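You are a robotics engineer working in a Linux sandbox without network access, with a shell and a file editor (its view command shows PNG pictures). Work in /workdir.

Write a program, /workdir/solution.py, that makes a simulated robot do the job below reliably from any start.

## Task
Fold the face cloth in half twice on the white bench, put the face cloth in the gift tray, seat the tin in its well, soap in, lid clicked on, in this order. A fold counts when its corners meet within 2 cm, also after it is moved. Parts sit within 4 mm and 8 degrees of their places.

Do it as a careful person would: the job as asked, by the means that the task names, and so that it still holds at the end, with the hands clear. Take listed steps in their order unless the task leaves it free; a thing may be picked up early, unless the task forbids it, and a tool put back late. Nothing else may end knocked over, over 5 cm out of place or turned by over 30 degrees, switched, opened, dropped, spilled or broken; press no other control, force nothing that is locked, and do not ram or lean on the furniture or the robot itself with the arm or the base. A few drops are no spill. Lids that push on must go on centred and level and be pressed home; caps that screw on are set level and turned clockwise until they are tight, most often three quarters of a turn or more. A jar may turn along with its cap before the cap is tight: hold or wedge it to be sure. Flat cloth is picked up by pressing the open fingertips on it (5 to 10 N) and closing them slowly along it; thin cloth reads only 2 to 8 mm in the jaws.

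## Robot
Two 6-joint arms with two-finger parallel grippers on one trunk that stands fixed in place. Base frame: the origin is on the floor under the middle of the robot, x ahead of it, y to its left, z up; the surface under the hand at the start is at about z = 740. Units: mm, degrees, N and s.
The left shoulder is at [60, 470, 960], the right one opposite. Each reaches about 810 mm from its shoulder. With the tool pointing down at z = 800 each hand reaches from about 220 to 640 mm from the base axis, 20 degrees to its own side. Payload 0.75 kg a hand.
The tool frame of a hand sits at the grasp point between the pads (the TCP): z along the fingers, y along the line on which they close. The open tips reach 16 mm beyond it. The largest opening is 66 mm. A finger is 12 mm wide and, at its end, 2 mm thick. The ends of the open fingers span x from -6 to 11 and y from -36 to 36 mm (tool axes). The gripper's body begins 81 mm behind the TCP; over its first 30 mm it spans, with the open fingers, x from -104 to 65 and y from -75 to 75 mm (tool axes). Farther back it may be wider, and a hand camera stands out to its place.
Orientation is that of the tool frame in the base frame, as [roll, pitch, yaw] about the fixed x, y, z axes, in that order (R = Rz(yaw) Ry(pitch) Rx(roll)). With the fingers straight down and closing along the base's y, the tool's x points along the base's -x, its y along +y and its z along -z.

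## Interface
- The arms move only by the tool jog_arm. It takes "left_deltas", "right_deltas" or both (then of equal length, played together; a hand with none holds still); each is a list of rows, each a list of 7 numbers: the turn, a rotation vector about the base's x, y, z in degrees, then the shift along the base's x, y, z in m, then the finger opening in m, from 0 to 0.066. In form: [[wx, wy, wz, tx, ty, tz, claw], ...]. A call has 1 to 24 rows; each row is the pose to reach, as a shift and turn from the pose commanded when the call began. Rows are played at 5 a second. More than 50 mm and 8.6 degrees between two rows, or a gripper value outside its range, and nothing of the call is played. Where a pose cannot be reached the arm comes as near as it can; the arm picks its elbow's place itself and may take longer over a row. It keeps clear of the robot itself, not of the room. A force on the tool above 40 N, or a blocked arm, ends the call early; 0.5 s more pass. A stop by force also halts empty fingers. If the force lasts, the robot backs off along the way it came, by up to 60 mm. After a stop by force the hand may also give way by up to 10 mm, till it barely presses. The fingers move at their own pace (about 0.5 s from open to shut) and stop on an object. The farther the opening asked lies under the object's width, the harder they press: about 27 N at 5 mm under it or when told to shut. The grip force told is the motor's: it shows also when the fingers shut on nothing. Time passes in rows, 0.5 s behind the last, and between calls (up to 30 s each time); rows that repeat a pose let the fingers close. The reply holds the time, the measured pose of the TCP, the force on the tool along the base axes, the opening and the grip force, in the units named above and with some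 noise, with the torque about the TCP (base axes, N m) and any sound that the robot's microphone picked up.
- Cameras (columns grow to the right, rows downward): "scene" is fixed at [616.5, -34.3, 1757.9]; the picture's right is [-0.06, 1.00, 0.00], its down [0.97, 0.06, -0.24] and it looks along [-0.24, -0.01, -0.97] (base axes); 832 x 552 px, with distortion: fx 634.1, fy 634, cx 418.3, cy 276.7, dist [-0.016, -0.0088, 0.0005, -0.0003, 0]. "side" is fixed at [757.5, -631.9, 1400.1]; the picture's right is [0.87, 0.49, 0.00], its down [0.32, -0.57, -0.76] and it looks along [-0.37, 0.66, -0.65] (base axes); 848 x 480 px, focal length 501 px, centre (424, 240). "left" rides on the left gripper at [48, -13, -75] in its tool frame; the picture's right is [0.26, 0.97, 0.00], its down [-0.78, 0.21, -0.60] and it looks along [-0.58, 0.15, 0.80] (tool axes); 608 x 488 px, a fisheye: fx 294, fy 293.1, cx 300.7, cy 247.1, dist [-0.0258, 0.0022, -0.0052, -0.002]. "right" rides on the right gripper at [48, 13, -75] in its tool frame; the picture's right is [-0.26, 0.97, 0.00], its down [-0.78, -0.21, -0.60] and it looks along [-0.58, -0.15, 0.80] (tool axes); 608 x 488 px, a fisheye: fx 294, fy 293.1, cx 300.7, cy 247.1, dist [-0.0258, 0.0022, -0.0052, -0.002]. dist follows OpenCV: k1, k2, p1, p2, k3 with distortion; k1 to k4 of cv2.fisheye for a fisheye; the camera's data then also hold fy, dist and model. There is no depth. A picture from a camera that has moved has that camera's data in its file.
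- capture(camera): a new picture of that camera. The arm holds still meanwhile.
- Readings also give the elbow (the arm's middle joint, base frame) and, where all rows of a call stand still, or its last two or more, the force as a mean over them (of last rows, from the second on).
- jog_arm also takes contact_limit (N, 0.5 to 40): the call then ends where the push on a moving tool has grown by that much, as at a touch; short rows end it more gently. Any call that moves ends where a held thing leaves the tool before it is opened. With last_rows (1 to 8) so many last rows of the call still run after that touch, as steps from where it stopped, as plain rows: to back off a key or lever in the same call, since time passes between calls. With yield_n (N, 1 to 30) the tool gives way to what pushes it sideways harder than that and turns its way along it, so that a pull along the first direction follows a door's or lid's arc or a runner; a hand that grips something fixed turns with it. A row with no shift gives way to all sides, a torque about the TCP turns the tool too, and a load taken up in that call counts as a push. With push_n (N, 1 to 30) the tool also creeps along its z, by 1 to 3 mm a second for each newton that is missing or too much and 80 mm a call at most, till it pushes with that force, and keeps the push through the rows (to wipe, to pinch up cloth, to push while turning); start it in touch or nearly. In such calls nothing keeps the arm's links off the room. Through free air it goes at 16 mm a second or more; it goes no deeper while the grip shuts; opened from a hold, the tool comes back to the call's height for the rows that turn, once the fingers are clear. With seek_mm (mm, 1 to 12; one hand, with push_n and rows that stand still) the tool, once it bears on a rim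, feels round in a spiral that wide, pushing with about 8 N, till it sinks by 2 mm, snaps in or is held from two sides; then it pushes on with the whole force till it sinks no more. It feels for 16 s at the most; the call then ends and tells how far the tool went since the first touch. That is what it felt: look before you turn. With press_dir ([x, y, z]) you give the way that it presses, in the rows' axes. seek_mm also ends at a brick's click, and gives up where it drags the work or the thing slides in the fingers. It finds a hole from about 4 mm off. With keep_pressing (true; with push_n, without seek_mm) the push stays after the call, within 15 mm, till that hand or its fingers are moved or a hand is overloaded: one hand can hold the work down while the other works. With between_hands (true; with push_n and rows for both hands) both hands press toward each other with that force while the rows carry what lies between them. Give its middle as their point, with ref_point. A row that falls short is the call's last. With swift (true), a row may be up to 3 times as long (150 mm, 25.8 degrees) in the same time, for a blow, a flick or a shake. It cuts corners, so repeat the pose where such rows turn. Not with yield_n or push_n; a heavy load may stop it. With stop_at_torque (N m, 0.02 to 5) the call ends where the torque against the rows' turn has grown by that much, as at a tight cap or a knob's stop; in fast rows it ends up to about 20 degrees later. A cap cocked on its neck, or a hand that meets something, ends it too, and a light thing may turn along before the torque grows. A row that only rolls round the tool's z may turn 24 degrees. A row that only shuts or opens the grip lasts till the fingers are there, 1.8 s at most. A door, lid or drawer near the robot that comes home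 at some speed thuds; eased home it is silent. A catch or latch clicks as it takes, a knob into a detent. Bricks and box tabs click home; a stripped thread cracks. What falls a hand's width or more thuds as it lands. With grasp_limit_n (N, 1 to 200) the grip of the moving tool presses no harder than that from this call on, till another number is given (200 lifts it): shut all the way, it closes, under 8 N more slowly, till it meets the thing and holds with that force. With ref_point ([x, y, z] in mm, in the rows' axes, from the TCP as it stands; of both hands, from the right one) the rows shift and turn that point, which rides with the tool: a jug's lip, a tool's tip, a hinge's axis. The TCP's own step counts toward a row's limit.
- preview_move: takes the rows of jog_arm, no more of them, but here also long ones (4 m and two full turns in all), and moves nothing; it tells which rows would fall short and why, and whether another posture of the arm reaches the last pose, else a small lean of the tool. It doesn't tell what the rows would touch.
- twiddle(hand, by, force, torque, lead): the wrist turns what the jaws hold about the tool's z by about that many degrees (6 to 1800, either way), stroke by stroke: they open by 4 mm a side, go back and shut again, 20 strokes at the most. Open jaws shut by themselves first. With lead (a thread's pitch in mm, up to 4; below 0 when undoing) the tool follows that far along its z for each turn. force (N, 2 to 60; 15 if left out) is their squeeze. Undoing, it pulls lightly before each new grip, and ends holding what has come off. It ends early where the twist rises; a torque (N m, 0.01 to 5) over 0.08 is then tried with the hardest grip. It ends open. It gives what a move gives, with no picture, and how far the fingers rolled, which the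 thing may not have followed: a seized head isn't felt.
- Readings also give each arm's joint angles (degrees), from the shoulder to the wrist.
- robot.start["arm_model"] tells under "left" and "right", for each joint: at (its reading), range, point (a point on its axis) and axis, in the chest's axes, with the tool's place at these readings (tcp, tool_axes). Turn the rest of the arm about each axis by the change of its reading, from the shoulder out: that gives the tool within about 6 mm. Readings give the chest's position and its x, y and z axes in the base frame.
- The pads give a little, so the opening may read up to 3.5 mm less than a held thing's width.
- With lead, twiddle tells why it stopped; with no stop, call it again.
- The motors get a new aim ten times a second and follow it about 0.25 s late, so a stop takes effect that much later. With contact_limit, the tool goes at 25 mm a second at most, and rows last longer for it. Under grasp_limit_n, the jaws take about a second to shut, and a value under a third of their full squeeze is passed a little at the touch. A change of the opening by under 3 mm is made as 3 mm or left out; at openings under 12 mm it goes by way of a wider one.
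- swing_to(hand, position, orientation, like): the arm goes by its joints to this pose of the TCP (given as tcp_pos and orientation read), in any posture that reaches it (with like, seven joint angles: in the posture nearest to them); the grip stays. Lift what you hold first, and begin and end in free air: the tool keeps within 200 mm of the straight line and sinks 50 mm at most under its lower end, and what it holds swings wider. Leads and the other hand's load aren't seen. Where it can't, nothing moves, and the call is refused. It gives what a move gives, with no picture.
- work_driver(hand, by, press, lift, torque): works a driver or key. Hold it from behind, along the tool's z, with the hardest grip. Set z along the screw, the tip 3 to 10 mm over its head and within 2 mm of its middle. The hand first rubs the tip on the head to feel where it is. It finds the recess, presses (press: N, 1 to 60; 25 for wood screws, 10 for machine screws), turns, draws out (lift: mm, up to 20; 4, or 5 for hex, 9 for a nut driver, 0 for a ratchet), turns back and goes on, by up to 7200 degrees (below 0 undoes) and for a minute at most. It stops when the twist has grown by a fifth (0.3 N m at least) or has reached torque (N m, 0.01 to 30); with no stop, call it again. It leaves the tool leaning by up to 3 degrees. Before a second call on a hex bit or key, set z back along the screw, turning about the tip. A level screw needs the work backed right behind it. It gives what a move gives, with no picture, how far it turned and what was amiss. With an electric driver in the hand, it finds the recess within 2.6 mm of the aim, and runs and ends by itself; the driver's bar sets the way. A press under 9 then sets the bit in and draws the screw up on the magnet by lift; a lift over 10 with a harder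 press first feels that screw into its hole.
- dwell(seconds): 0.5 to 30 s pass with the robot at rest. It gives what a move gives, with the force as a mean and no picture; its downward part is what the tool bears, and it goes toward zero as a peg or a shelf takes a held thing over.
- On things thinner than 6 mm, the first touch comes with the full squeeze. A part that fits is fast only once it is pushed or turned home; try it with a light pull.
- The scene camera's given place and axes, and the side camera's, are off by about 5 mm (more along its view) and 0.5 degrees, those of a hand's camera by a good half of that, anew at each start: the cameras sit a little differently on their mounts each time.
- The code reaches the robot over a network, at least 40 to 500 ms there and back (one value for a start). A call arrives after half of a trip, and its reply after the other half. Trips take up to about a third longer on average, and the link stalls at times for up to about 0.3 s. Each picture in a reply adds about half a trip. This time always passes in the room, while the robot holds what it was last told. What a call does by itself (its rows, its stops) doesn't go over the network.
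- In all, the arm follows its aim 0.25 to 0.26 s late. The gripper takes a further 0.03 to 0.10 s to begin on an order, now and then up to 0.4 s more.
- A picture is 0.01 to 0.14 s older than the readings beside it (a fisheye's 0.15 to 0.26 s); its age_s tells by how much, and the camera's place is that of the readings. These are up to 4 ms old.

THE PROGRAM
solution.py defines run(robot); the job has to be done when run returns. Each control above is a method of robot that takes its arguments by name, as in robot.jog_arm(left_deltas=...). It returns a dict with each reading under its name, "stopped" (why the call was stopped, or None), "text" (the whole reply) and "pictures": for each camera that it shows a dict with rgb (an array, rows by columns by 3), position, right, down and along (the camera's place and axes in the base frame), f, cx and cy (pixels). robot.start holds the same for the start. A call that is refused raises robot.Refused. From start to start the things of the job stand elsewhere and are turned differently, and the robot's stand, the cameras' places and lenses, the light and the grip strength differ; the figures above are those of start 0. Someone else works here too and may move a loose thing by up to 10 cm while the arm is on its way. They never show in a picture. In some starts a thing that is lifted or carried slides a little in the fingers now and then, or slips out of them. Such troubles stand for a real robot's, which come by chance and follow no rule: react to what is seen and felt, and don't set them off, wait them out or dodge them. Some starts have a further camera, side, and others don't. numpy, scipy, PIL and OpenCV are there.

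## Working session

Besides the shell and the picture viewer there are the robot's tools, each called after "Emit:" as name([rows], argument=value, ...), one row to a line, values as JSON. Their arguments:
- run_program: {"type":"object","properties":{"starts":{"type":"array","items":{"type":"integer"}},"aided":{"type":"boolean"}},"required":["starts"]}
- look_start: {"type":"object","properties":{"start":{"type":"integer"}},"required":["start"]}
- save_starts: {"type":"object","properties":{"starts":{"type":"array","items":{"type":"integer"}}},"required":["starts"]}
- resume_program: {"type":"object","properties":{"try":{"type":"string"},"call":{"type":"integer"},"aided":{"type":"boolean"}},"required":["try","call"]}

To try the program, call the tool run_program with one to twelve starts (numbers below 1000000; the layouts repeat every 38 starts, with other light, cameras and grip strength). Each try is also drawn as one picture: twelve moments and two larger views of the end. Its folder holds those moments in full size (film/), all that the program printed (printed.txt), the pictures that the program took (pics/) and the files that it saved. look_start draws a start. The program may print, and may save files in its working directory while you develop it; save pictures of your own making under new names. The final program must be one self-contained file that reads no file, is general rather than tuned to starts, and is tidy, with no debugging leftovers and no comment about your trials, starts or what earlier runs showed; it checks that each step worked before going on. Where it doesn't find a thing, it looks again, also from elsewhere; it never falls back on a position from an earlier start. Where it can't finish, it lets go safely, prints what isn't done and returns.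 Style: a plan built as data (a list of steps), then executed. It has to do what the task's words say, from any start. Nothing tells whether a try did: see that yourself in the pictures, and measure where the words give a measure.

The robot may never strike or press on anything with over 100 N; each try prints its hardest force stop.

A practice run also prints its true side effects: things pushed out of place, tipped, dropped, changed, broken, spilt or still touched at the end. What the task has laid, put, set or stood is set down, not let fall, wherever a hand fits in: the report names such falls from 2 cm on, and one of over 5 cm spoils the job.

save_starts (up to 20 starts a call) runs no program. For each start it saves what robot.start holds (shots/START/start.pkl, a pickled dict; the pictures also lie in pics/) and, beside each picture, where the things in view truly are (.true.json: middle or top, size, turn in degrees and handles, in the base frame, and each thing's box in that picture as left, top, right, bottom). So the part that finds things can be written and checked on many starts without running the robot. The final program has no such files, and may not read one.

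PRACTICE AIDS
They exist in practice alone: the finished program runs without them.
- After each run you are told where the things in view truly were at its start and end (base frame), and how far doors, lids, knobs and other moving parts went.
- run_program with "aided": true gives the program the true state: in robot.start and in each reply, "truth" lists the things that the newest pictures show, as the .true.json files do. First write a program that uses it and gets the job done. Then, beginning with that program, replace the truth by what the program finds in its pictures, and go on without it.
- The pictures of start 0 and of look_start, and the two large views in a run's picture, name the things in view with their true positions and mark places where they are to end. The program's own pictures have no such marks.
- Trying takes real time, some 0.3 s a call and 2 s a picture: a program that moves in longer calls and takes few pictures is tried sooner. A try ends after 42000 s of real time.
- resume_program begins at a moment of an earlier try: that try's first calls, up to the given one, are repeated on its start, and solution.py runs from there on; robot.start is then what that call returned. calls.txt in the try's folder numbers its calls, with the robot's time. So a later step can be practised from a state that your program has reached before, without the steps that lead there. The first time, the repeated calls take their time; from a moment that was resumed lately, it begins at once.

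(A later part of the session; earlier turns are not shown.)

View /workdir/dev/img/a.png

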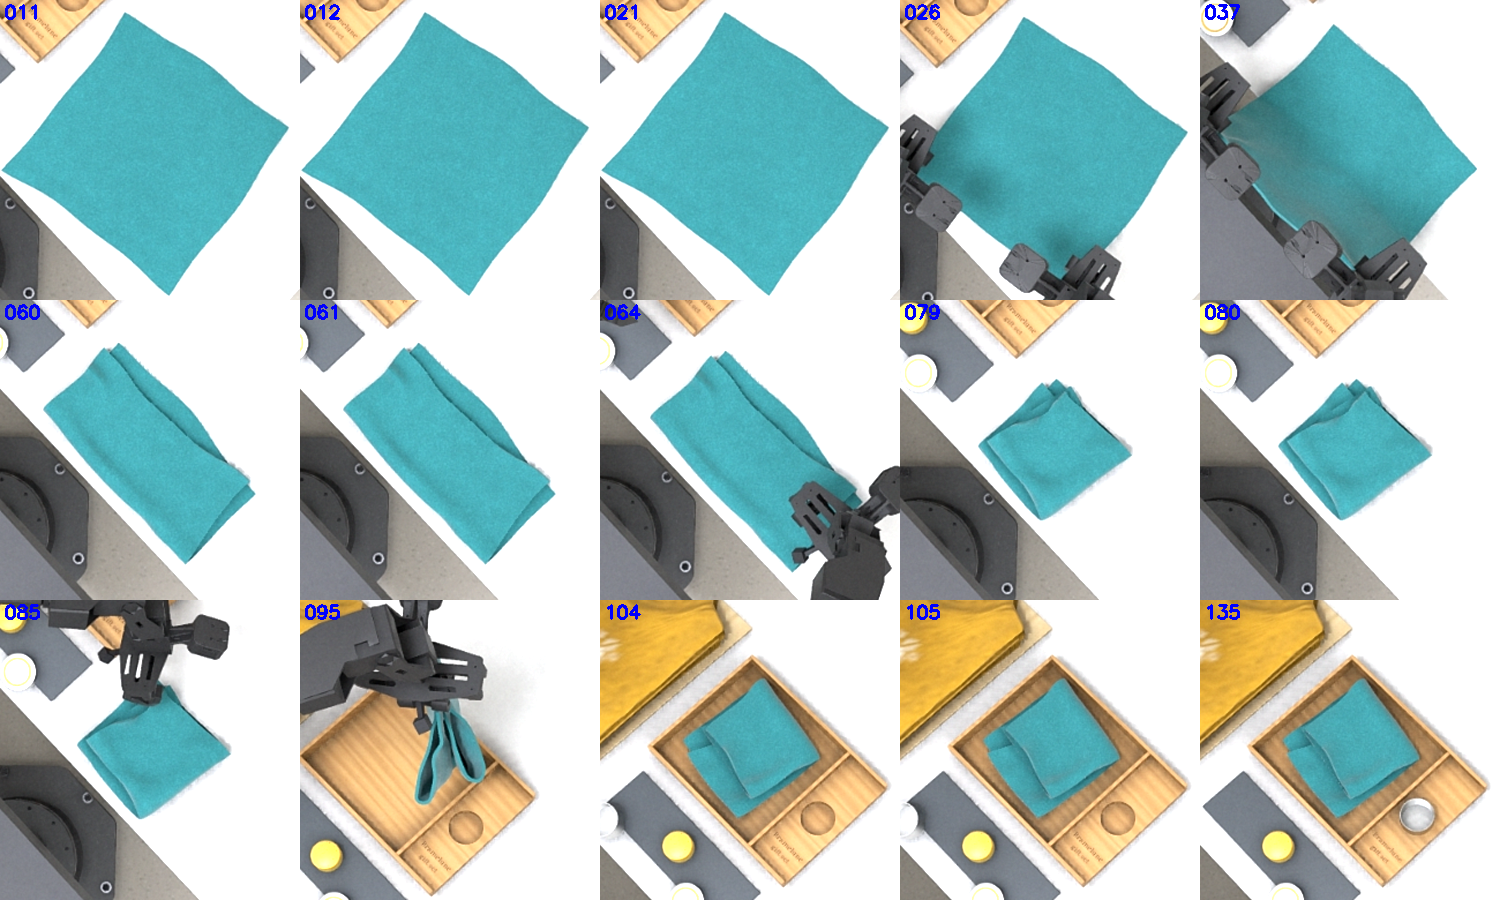

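```bash
cd /workdir; sed -n 1,66p src/g_fold.py; sed -n 190,325p src/g_fold.py; grep -n "def cloth_outline" -A22 src/d_cloth.py; grep -n "def corners_of" -A22 src/d_cloth.py
```

```text
# ---------------------------------------------------------------- folding the cloth

CLOTH = 302.0         # side of the square
LAYER = 4.5           # thickness, lying

# A hem is pinched with the outer finger this far outside it. It unrolls forward when it is let go, so the fingers
# stop short of the goal. The inner layers gain length in the second fold, and the upper ones creep forward when the
# cloth is carried, which the shifts aside, the skew and the slack allow for.
Fold = namedtuple("Fold", "layers opening outside roll push short aside height release")
FIRST = Fold(layers=1, opening=40, outside=7, roll=3, push=6, short=35, aside=6, height=14, release=26)
SECOND = Fold(layers=2, opening=50, outside=8, roll=6, push=7, short=36.5, aside=-4, height=22, release=30)
SKEW = {"left": -4.0, "right": 10.0}                                 # how much farther each hand takes the first hem
SLACK = 2.0                                                          # how much nearer together they hold it than they found it
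ARC = ((136, 94), (96, 87), (60, 68), (32, 41), (12, 16), (0, 0))   # how far short of its goal and above it a hem travels


def lies_as(outline, length, breadth):
    """Whether the outline is about that of a rectangle of this size."""
    sides = sorted(cv2.minAreaRect(outline[:, :2].astype(np.float32))[1], reverse=True)
    note("size", sides, area_of(outline) / (length * breadth))
    return np.all(np.abs(np.subtract(sides, (length, breadth)) - 5) < 28) and area_of(outline) > 0.8 * length * breadth


def survey_cloth(job, folds):
    """The outline of the cloth, which has to lie as after so many folds."""
    outline = job.search("cloth", lambda view: cloth_outline(view, (3.0, 6.0, 10.0)[folds]))
    if not lies_as(outline, CLOTH / 2 ** (folds // 2), CLOTH / 2 ** ((folds + 1) // 2)):
        raise Trouble("the cloth does not lie %s" % ("spread out", "folded once", "folded twice")[folds])
    return outline


def check_unmoved(job, outline):
    """Whatever the hands leave in sight of the cloth has to be within its outline."""
    now = cloth_outline(job.rig.look("scene"), outline[0, 2] - BENCH)
    polygon = outline[:, :2].astype(np.float32)
    beyond = [] if now is None else [-cv2.pointPolygonTest(polygon, tuple(point), True) for point in now[::4, :2].tolist()]
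    note("unmoved", len(beyond), np.sort(beyond)[-8:])
    if np.sum(np.greater(beyond, 7)) > 6:
        raise Trouble("the cloth has moved")


def check_hold(job, hands, least_width):
    if any(job.rig.arms[hand].width < least_width for hand in hands):
        raise Trouble("the fingers do not hold all of the cloth")


def edge_point(outline, point, outward):
    """Where the outline ends in that direction, on the line through the point."""
    band = outline[np.abs((outline - point) @ np.cross(UP, outward)) < 6]
    return level(point + outward * np.max((band - point) @ outward), BENCH) if len(band) else level(point, BENCH)


def folding_site(scene, outline):
    """The place of the cloth's far left corner for folding: close to the left shoulder and clear of the other things."""
    near_edge, right_edge = bench_edges(scene, outline)
    things = clutter(scene)
    things = things[(things[:, 0] > near_edge + 20) & (things[:, 1] > outline[:, 1].mean())]
    site = np.array([max(near_edge + 148, 425), max(right_edge + 322, 50), BENCH])
    while site[1] > right_edge + 309 and np.sum(np.all((things - site)[:, :2] < 45, 1)) >= 4:
        site[1] -= 4
    return site


def pinch(job, outline, grips, fold):
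    return survey_cloth(job, 1) is not None


def cloth_is_quartered(job):
    return survey_cloth(job, 2) is not None


# ---------------------------------------------------------------- carrying the cloth
#
# The open corner, where all four layers end, has a frame: it lies at the tip of the lowest layer, with x along the diagonal.

PIN = (54.0, 0.0, 14.5)                         # where the upper fingertip pins the layers
SCOOP_OPENINGS = np.arange(66.0, 23.0, -3.0)
RELEASE_OPENINGS = (0, 13, 13, 16, 16, 19, 22, 25, 28, 31, 34, 37, 42, 48, 54, 60, 66, 66, 66)
GRIP_WIDTH = 10.0                               # of four layers in the jaws
CORNER_IN_TRAY = frame((COMPARTMENT_X - 80, -55, TRAY_FLOOR), turn(UP * 35))

# Stations of the lower fingertip in that frame, with the slope of the fingers. Jaws that land steeper than they were
# filled make up for the creep of the layers.
LIFTING = ((50, 2, 34, 56), (66, 5, 58, 56), (93, 11, 92, 64), (122, 17, 130, 71), (149, 23, 168, 75), (157, 25, 215, 75))
LANDING = ((171, 7, 215, 80), (163, 6, 168, 80), (134, 5, 130, 80), (101, 3, 92, 80), (72, 2, 58, 80), (53, 1, 34, 80),
           (44.5, 0, 12.3, 80))


def upper_tip(opening):
    return np.add(FINGERTIPS, (0, -opening / 2, 0))


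def lower_tip(opening):
    return np.add(FINGERTIPS, (0, opening / 2, 0))


def open_corner(job, outline):
    """The open corner's frame, on the bench or on the floor of the tray, and by how much other layers may overhang it."""
    in_tray = over_tray(job, outline.mean(0))
    corners = corners_of(outline, azimuth_of(job.tray[:3, 1]) + 90 if in_tray else 0)
    inward = azimuth_of(corners[2] + corners[3] - corners[0] - corners[1]) - 135
    outer = frame(level(outer_corner(outline, inward + 180), BENCH + TRAY_FLOOR * in_tray), turn(UP * inward))
    seen = place(inverse(outer), job.bottom_corner)[:2]
    tip = 0.75 * seen + (2.5, 0) if np.linalg.norm(seen) < 25 else np.array([5.0, 4.0])
    return outer @ frame((max(tip[0], 0), 0.6 * tip[1], 0)), max(tip[0], 0)


def scooping(corner, lean):
    """Poses in which the upper fingertip stays on the cloth while the lower one slides in under the corner."""
    rolls = -np.degrees(np.arcsin(PIN[2] / (SCOOP_OPENINGS + 2)))
    return [corner @ tool_pose(PIN, 90, lean, roll, upper_tip(opening)) for opening, roll in zip(SCOOP_OPENINGS, rolls)]


def releasing(arm, corner):
    """Poses in which the upper fingertip stays on the cloth while the lower one swings out from under the corner."""
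    pin, poses = place(arm.pose, upper_tip(arm.width)), []
    for row, opening in enumerate(RELEASE_OPENINGS[1:], 1):
        rotation = turn(corner[:3, 1] * min(3.2 * row, 21)) @ arm.pose[:3, :3]
        poses.append(tilted_into_reach(arm, frame(pin - rotation @ upper_tip(opening), rotation)))
    return poses


def corner_path(arm, corner, stations, lean):
    return [tilted_into_reach(arm, corner @ tool_pose(point, 90, lean, slope - 90, lower_tip(GRIP_WIDTH)))
            for *point, slope in stations]


def clamp_corner(job, outline, corner, overhang, lean):
    """The left hand takes all four layers by their faces, after pushing back those that overhang too far."""
    rig, arm, scoop = job.rig, job.rig.left, scooping(corner, lean)
    inside = nudged(scoop[0], np.r_[UP * 3, corner[:3, 1] * -8], place(scoop[0], lower_tip(OPEN)))
    outside = moved(inside, corner[:3, 0] * -max(PIN[0] + overhang + 8 - OPEN, 0))
    rig.follow({"left": [tilted_into_reach(arm, moved(outside, UP * 110)), moved(outside, UP * 50)]},
               step=40, opening=SCOOP_OPENINGS[0], grasp_limit_n=200)
    rig.settle("left", moved(outside, UP * 21), within=2, tries=2)
    probe(job, "hover3", None)
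    check_unmoved(job, outline)
    rig.follow({"left": [outside, outside, inside, scoop[0]]}, step=5, hold=1)
    for _ in range(4):
        height = arm.pose[2, 3]
        rig.press("left", 4, [arm.opening] * 3)
        if height - arm.pose[2, 3] < 1.5:
            break
    probe(job, "touch3", None)
    rig.trace("left", [moved(pose, UP * (arm.pose[2, 3] - scoop[0][2, 3])) for pose in scoop], SCOOP_OPENINGS)
    probe(job, "under3", None)
    rig.grip(["left"], 0, 3)
    probe(job, "pinch3", None)


def lay_corner(job, corner, lean):
    """Lets the hanging cloth down and draws it out. The jaws open slowly, so that the lowest layer unfolds."""
    rig, arm = job.rig, job.rig.left
    path = corner_path(arm, corner, LANDING, lean)
    job.way_down = {"left": path[-2:-1]}
    rig.follow({"left": path[1:]}, step=15, hold=1)
    for _ in range(4):
        if arm.pose[2, 3] - path[-1][2, 3] > 1.5:
            rig.sink("left", min(arm.pose[2, 3] - path[-1][2, 3], 10))
    probe(job, "down3", corner)
    job.way_down = {}
    rig.trace("left", releasing(arm, corner), RELEASE_OPENINGS)
    probe(job, "open3", corner)
    rig.follow({"left": [tilted_into_reach(arm, moved(arm.pose, UP * height - corner[:3, 0] * 5)) for height in (25, 100)]}, step=12)
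    probe(job, "carried", corner)


def carry_cloth(job):
    """Lifts the folded cloth by its open corner and lays it into the tray's compartment."""
    rig, arm = job.rig, job.rig.left
    outline = survey_cloth(job, 2)
    update_tray(job, job.scene)
    corner, overhang = open_corner(job, outline)
    probe(job, "fold2", corner)
    lean = arm.least_lean(lambda lean: [moved(scooping(corner, lean)[end], UP * 30) for end in (0, -1)])
    note("lean", lean, "overhang", overhang)
    clamp_corner(job, outline, corner, overhang, lean)
    way_up = corner_path(arm, corner, LIFTING, lean)
    job.way_down = {"left": way_up[:1]}
    rig.follow({"left": way_up[1:2]}, step=15, hold=1)
    probe(job, "lift3", corner)
    check_hold(job, ["left"], 6.5)
    job.way_down = {"left": way_up[::-1]}
    rig.follow({"left": way_up[2:]}, step=18, hold=3)
    probe(job, "hang3", corner)
    for _ in range(4):
        corner = job.tray @ CORNER_IN_TRAY
        above = corner_path(arm, corner, LANDING, lean)[0]
        rig.follow({"left": [arm.raised_to(above[2, 3]), above]}, step=22, hold=2)
        if update_tray(job, rig.look("scene")) < 8:
            return lay_corner(job, corner, lean)
    raise Trouble("the tray does not stay in place")


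def cloth_is_in_tray(job):
    outline = survey_cloth(job, 2)
    update_tray(job, job.scene)
    spread = np.abs(place(inverse(job.tray), outline)[:, :2] - (COMPARTMENT_X, 0)).max(0)
    note("in tray", spread)
    return np.all(spread < (DIVIDER_X - COMPARTMENT_X + 3, TRAY_HALF[1] - 3))
15:def cloth_outline(view, height=3.0):
16-    """Points round the largest teal patch, anticlockwise and about 1 mm apart, or None."""
17-    chart = Chart(BENCH + height, 1.0)
18-    patch = cv2.morphologyEx(cloth_mask(view, chart.points).astype(np.uint8), cv2.MORPH_OPEN, np.ones((3, 3)))
19-    contour = max(cv2.findContours(patch, cv2.RETR_EXTERNAL, cv2.CHAIN_APPROX_NONE)[0], key=cv2.contourArea, default=None)
20-    return chart.world(contour[::-1, 0]) if contour is not None and cv2.contourArea(contour) > 3000 else None
21-
22-
23-def cloth_end(view, point, outward, lanes):
24-    """How far beyond the point the cloth ends, on lines that lie these distances to its left. None where that is hidden."""
25-    along = np.arange(-50.0, 60.0, 0.5)
26-    points = point + np.cross(UP, outward) * np.asarray(lanes, float)[:, None, None] + outward * along[:, None]
27-    cloth, bare = cloth_mask(view, points), view.sees(points) & (view.at(view.light, points) > 0.45)
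28-    last = len(along) - 1 - np.argmax(cloth[:, ::-1], 1)
29-    ends = [along[k] for lane, k in enumerate(last) if k > 4 and cloth[lane, k - 4] and bare[lane, k + 8:k + 32].any()]
30-    return float(np.median(ends)) if len(ends) >= 3 else None
31-
32-
33-def outline_edge(outline):
34-    tangents = unit(np.roll(outline, -4, 0) - np.roll(outline, 4, 0) + 1e-9)
35-    return Edge(outline[::8], tangents[::8], "green", -1)
36-
37-
42:def corners_of(outline, azimuth=None):
43-    """The near left, near right, far right and far left corner of an outline that is about square to the azimuth."""
44-    if azimuth is None:
45-        azimuth = (cv2.minAreaRect(outline[:, :2].astype(np.float32))[2] + 45) % 90 - 45
46-    corners = []
47-    for diagonal in (135, -135, -45, 45):
48-        index = np.argmax(outline @ heading(azimuth + diagonal))
49-        sides = [cv2.fitLine(outline[(index + way * np.arange(8, 40)) % len(outline), :2].astype(np.float32),
50-                             cv2.DIST_HUBER, 0, 0.01, 0.01).ravel() for way in (-1, 1)]
51-        normals = np.array([[-side[1], side[0]] for side in sides], float)
52-        crossing = np.linalg.lstsq(normals, [normal @ side[2:] for normal, side in zip(normals, sides)], rcond=None)[0]
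53-        sharp = np.linalg.norm(crossing - outline[index, :2]) < 10
54-        corners.append(level(crossing, outline[index, 2]) if sharp else outline[index])
55-    return np.array(corners)
56-
57-
58-def outer_corner(outline, outward):
59-    """The right-angled corner that just encloses all layers where the outline points that way."""
60-    axes = turn(UP * (outward - 45))
61-    tip = outline[np.argmax(outline @ heading(outward))]
62-    return axes @ (outline[np.linalg.norm(outline - tip, axis=1) < 30] @ axes).max(0)
63-
64-
```

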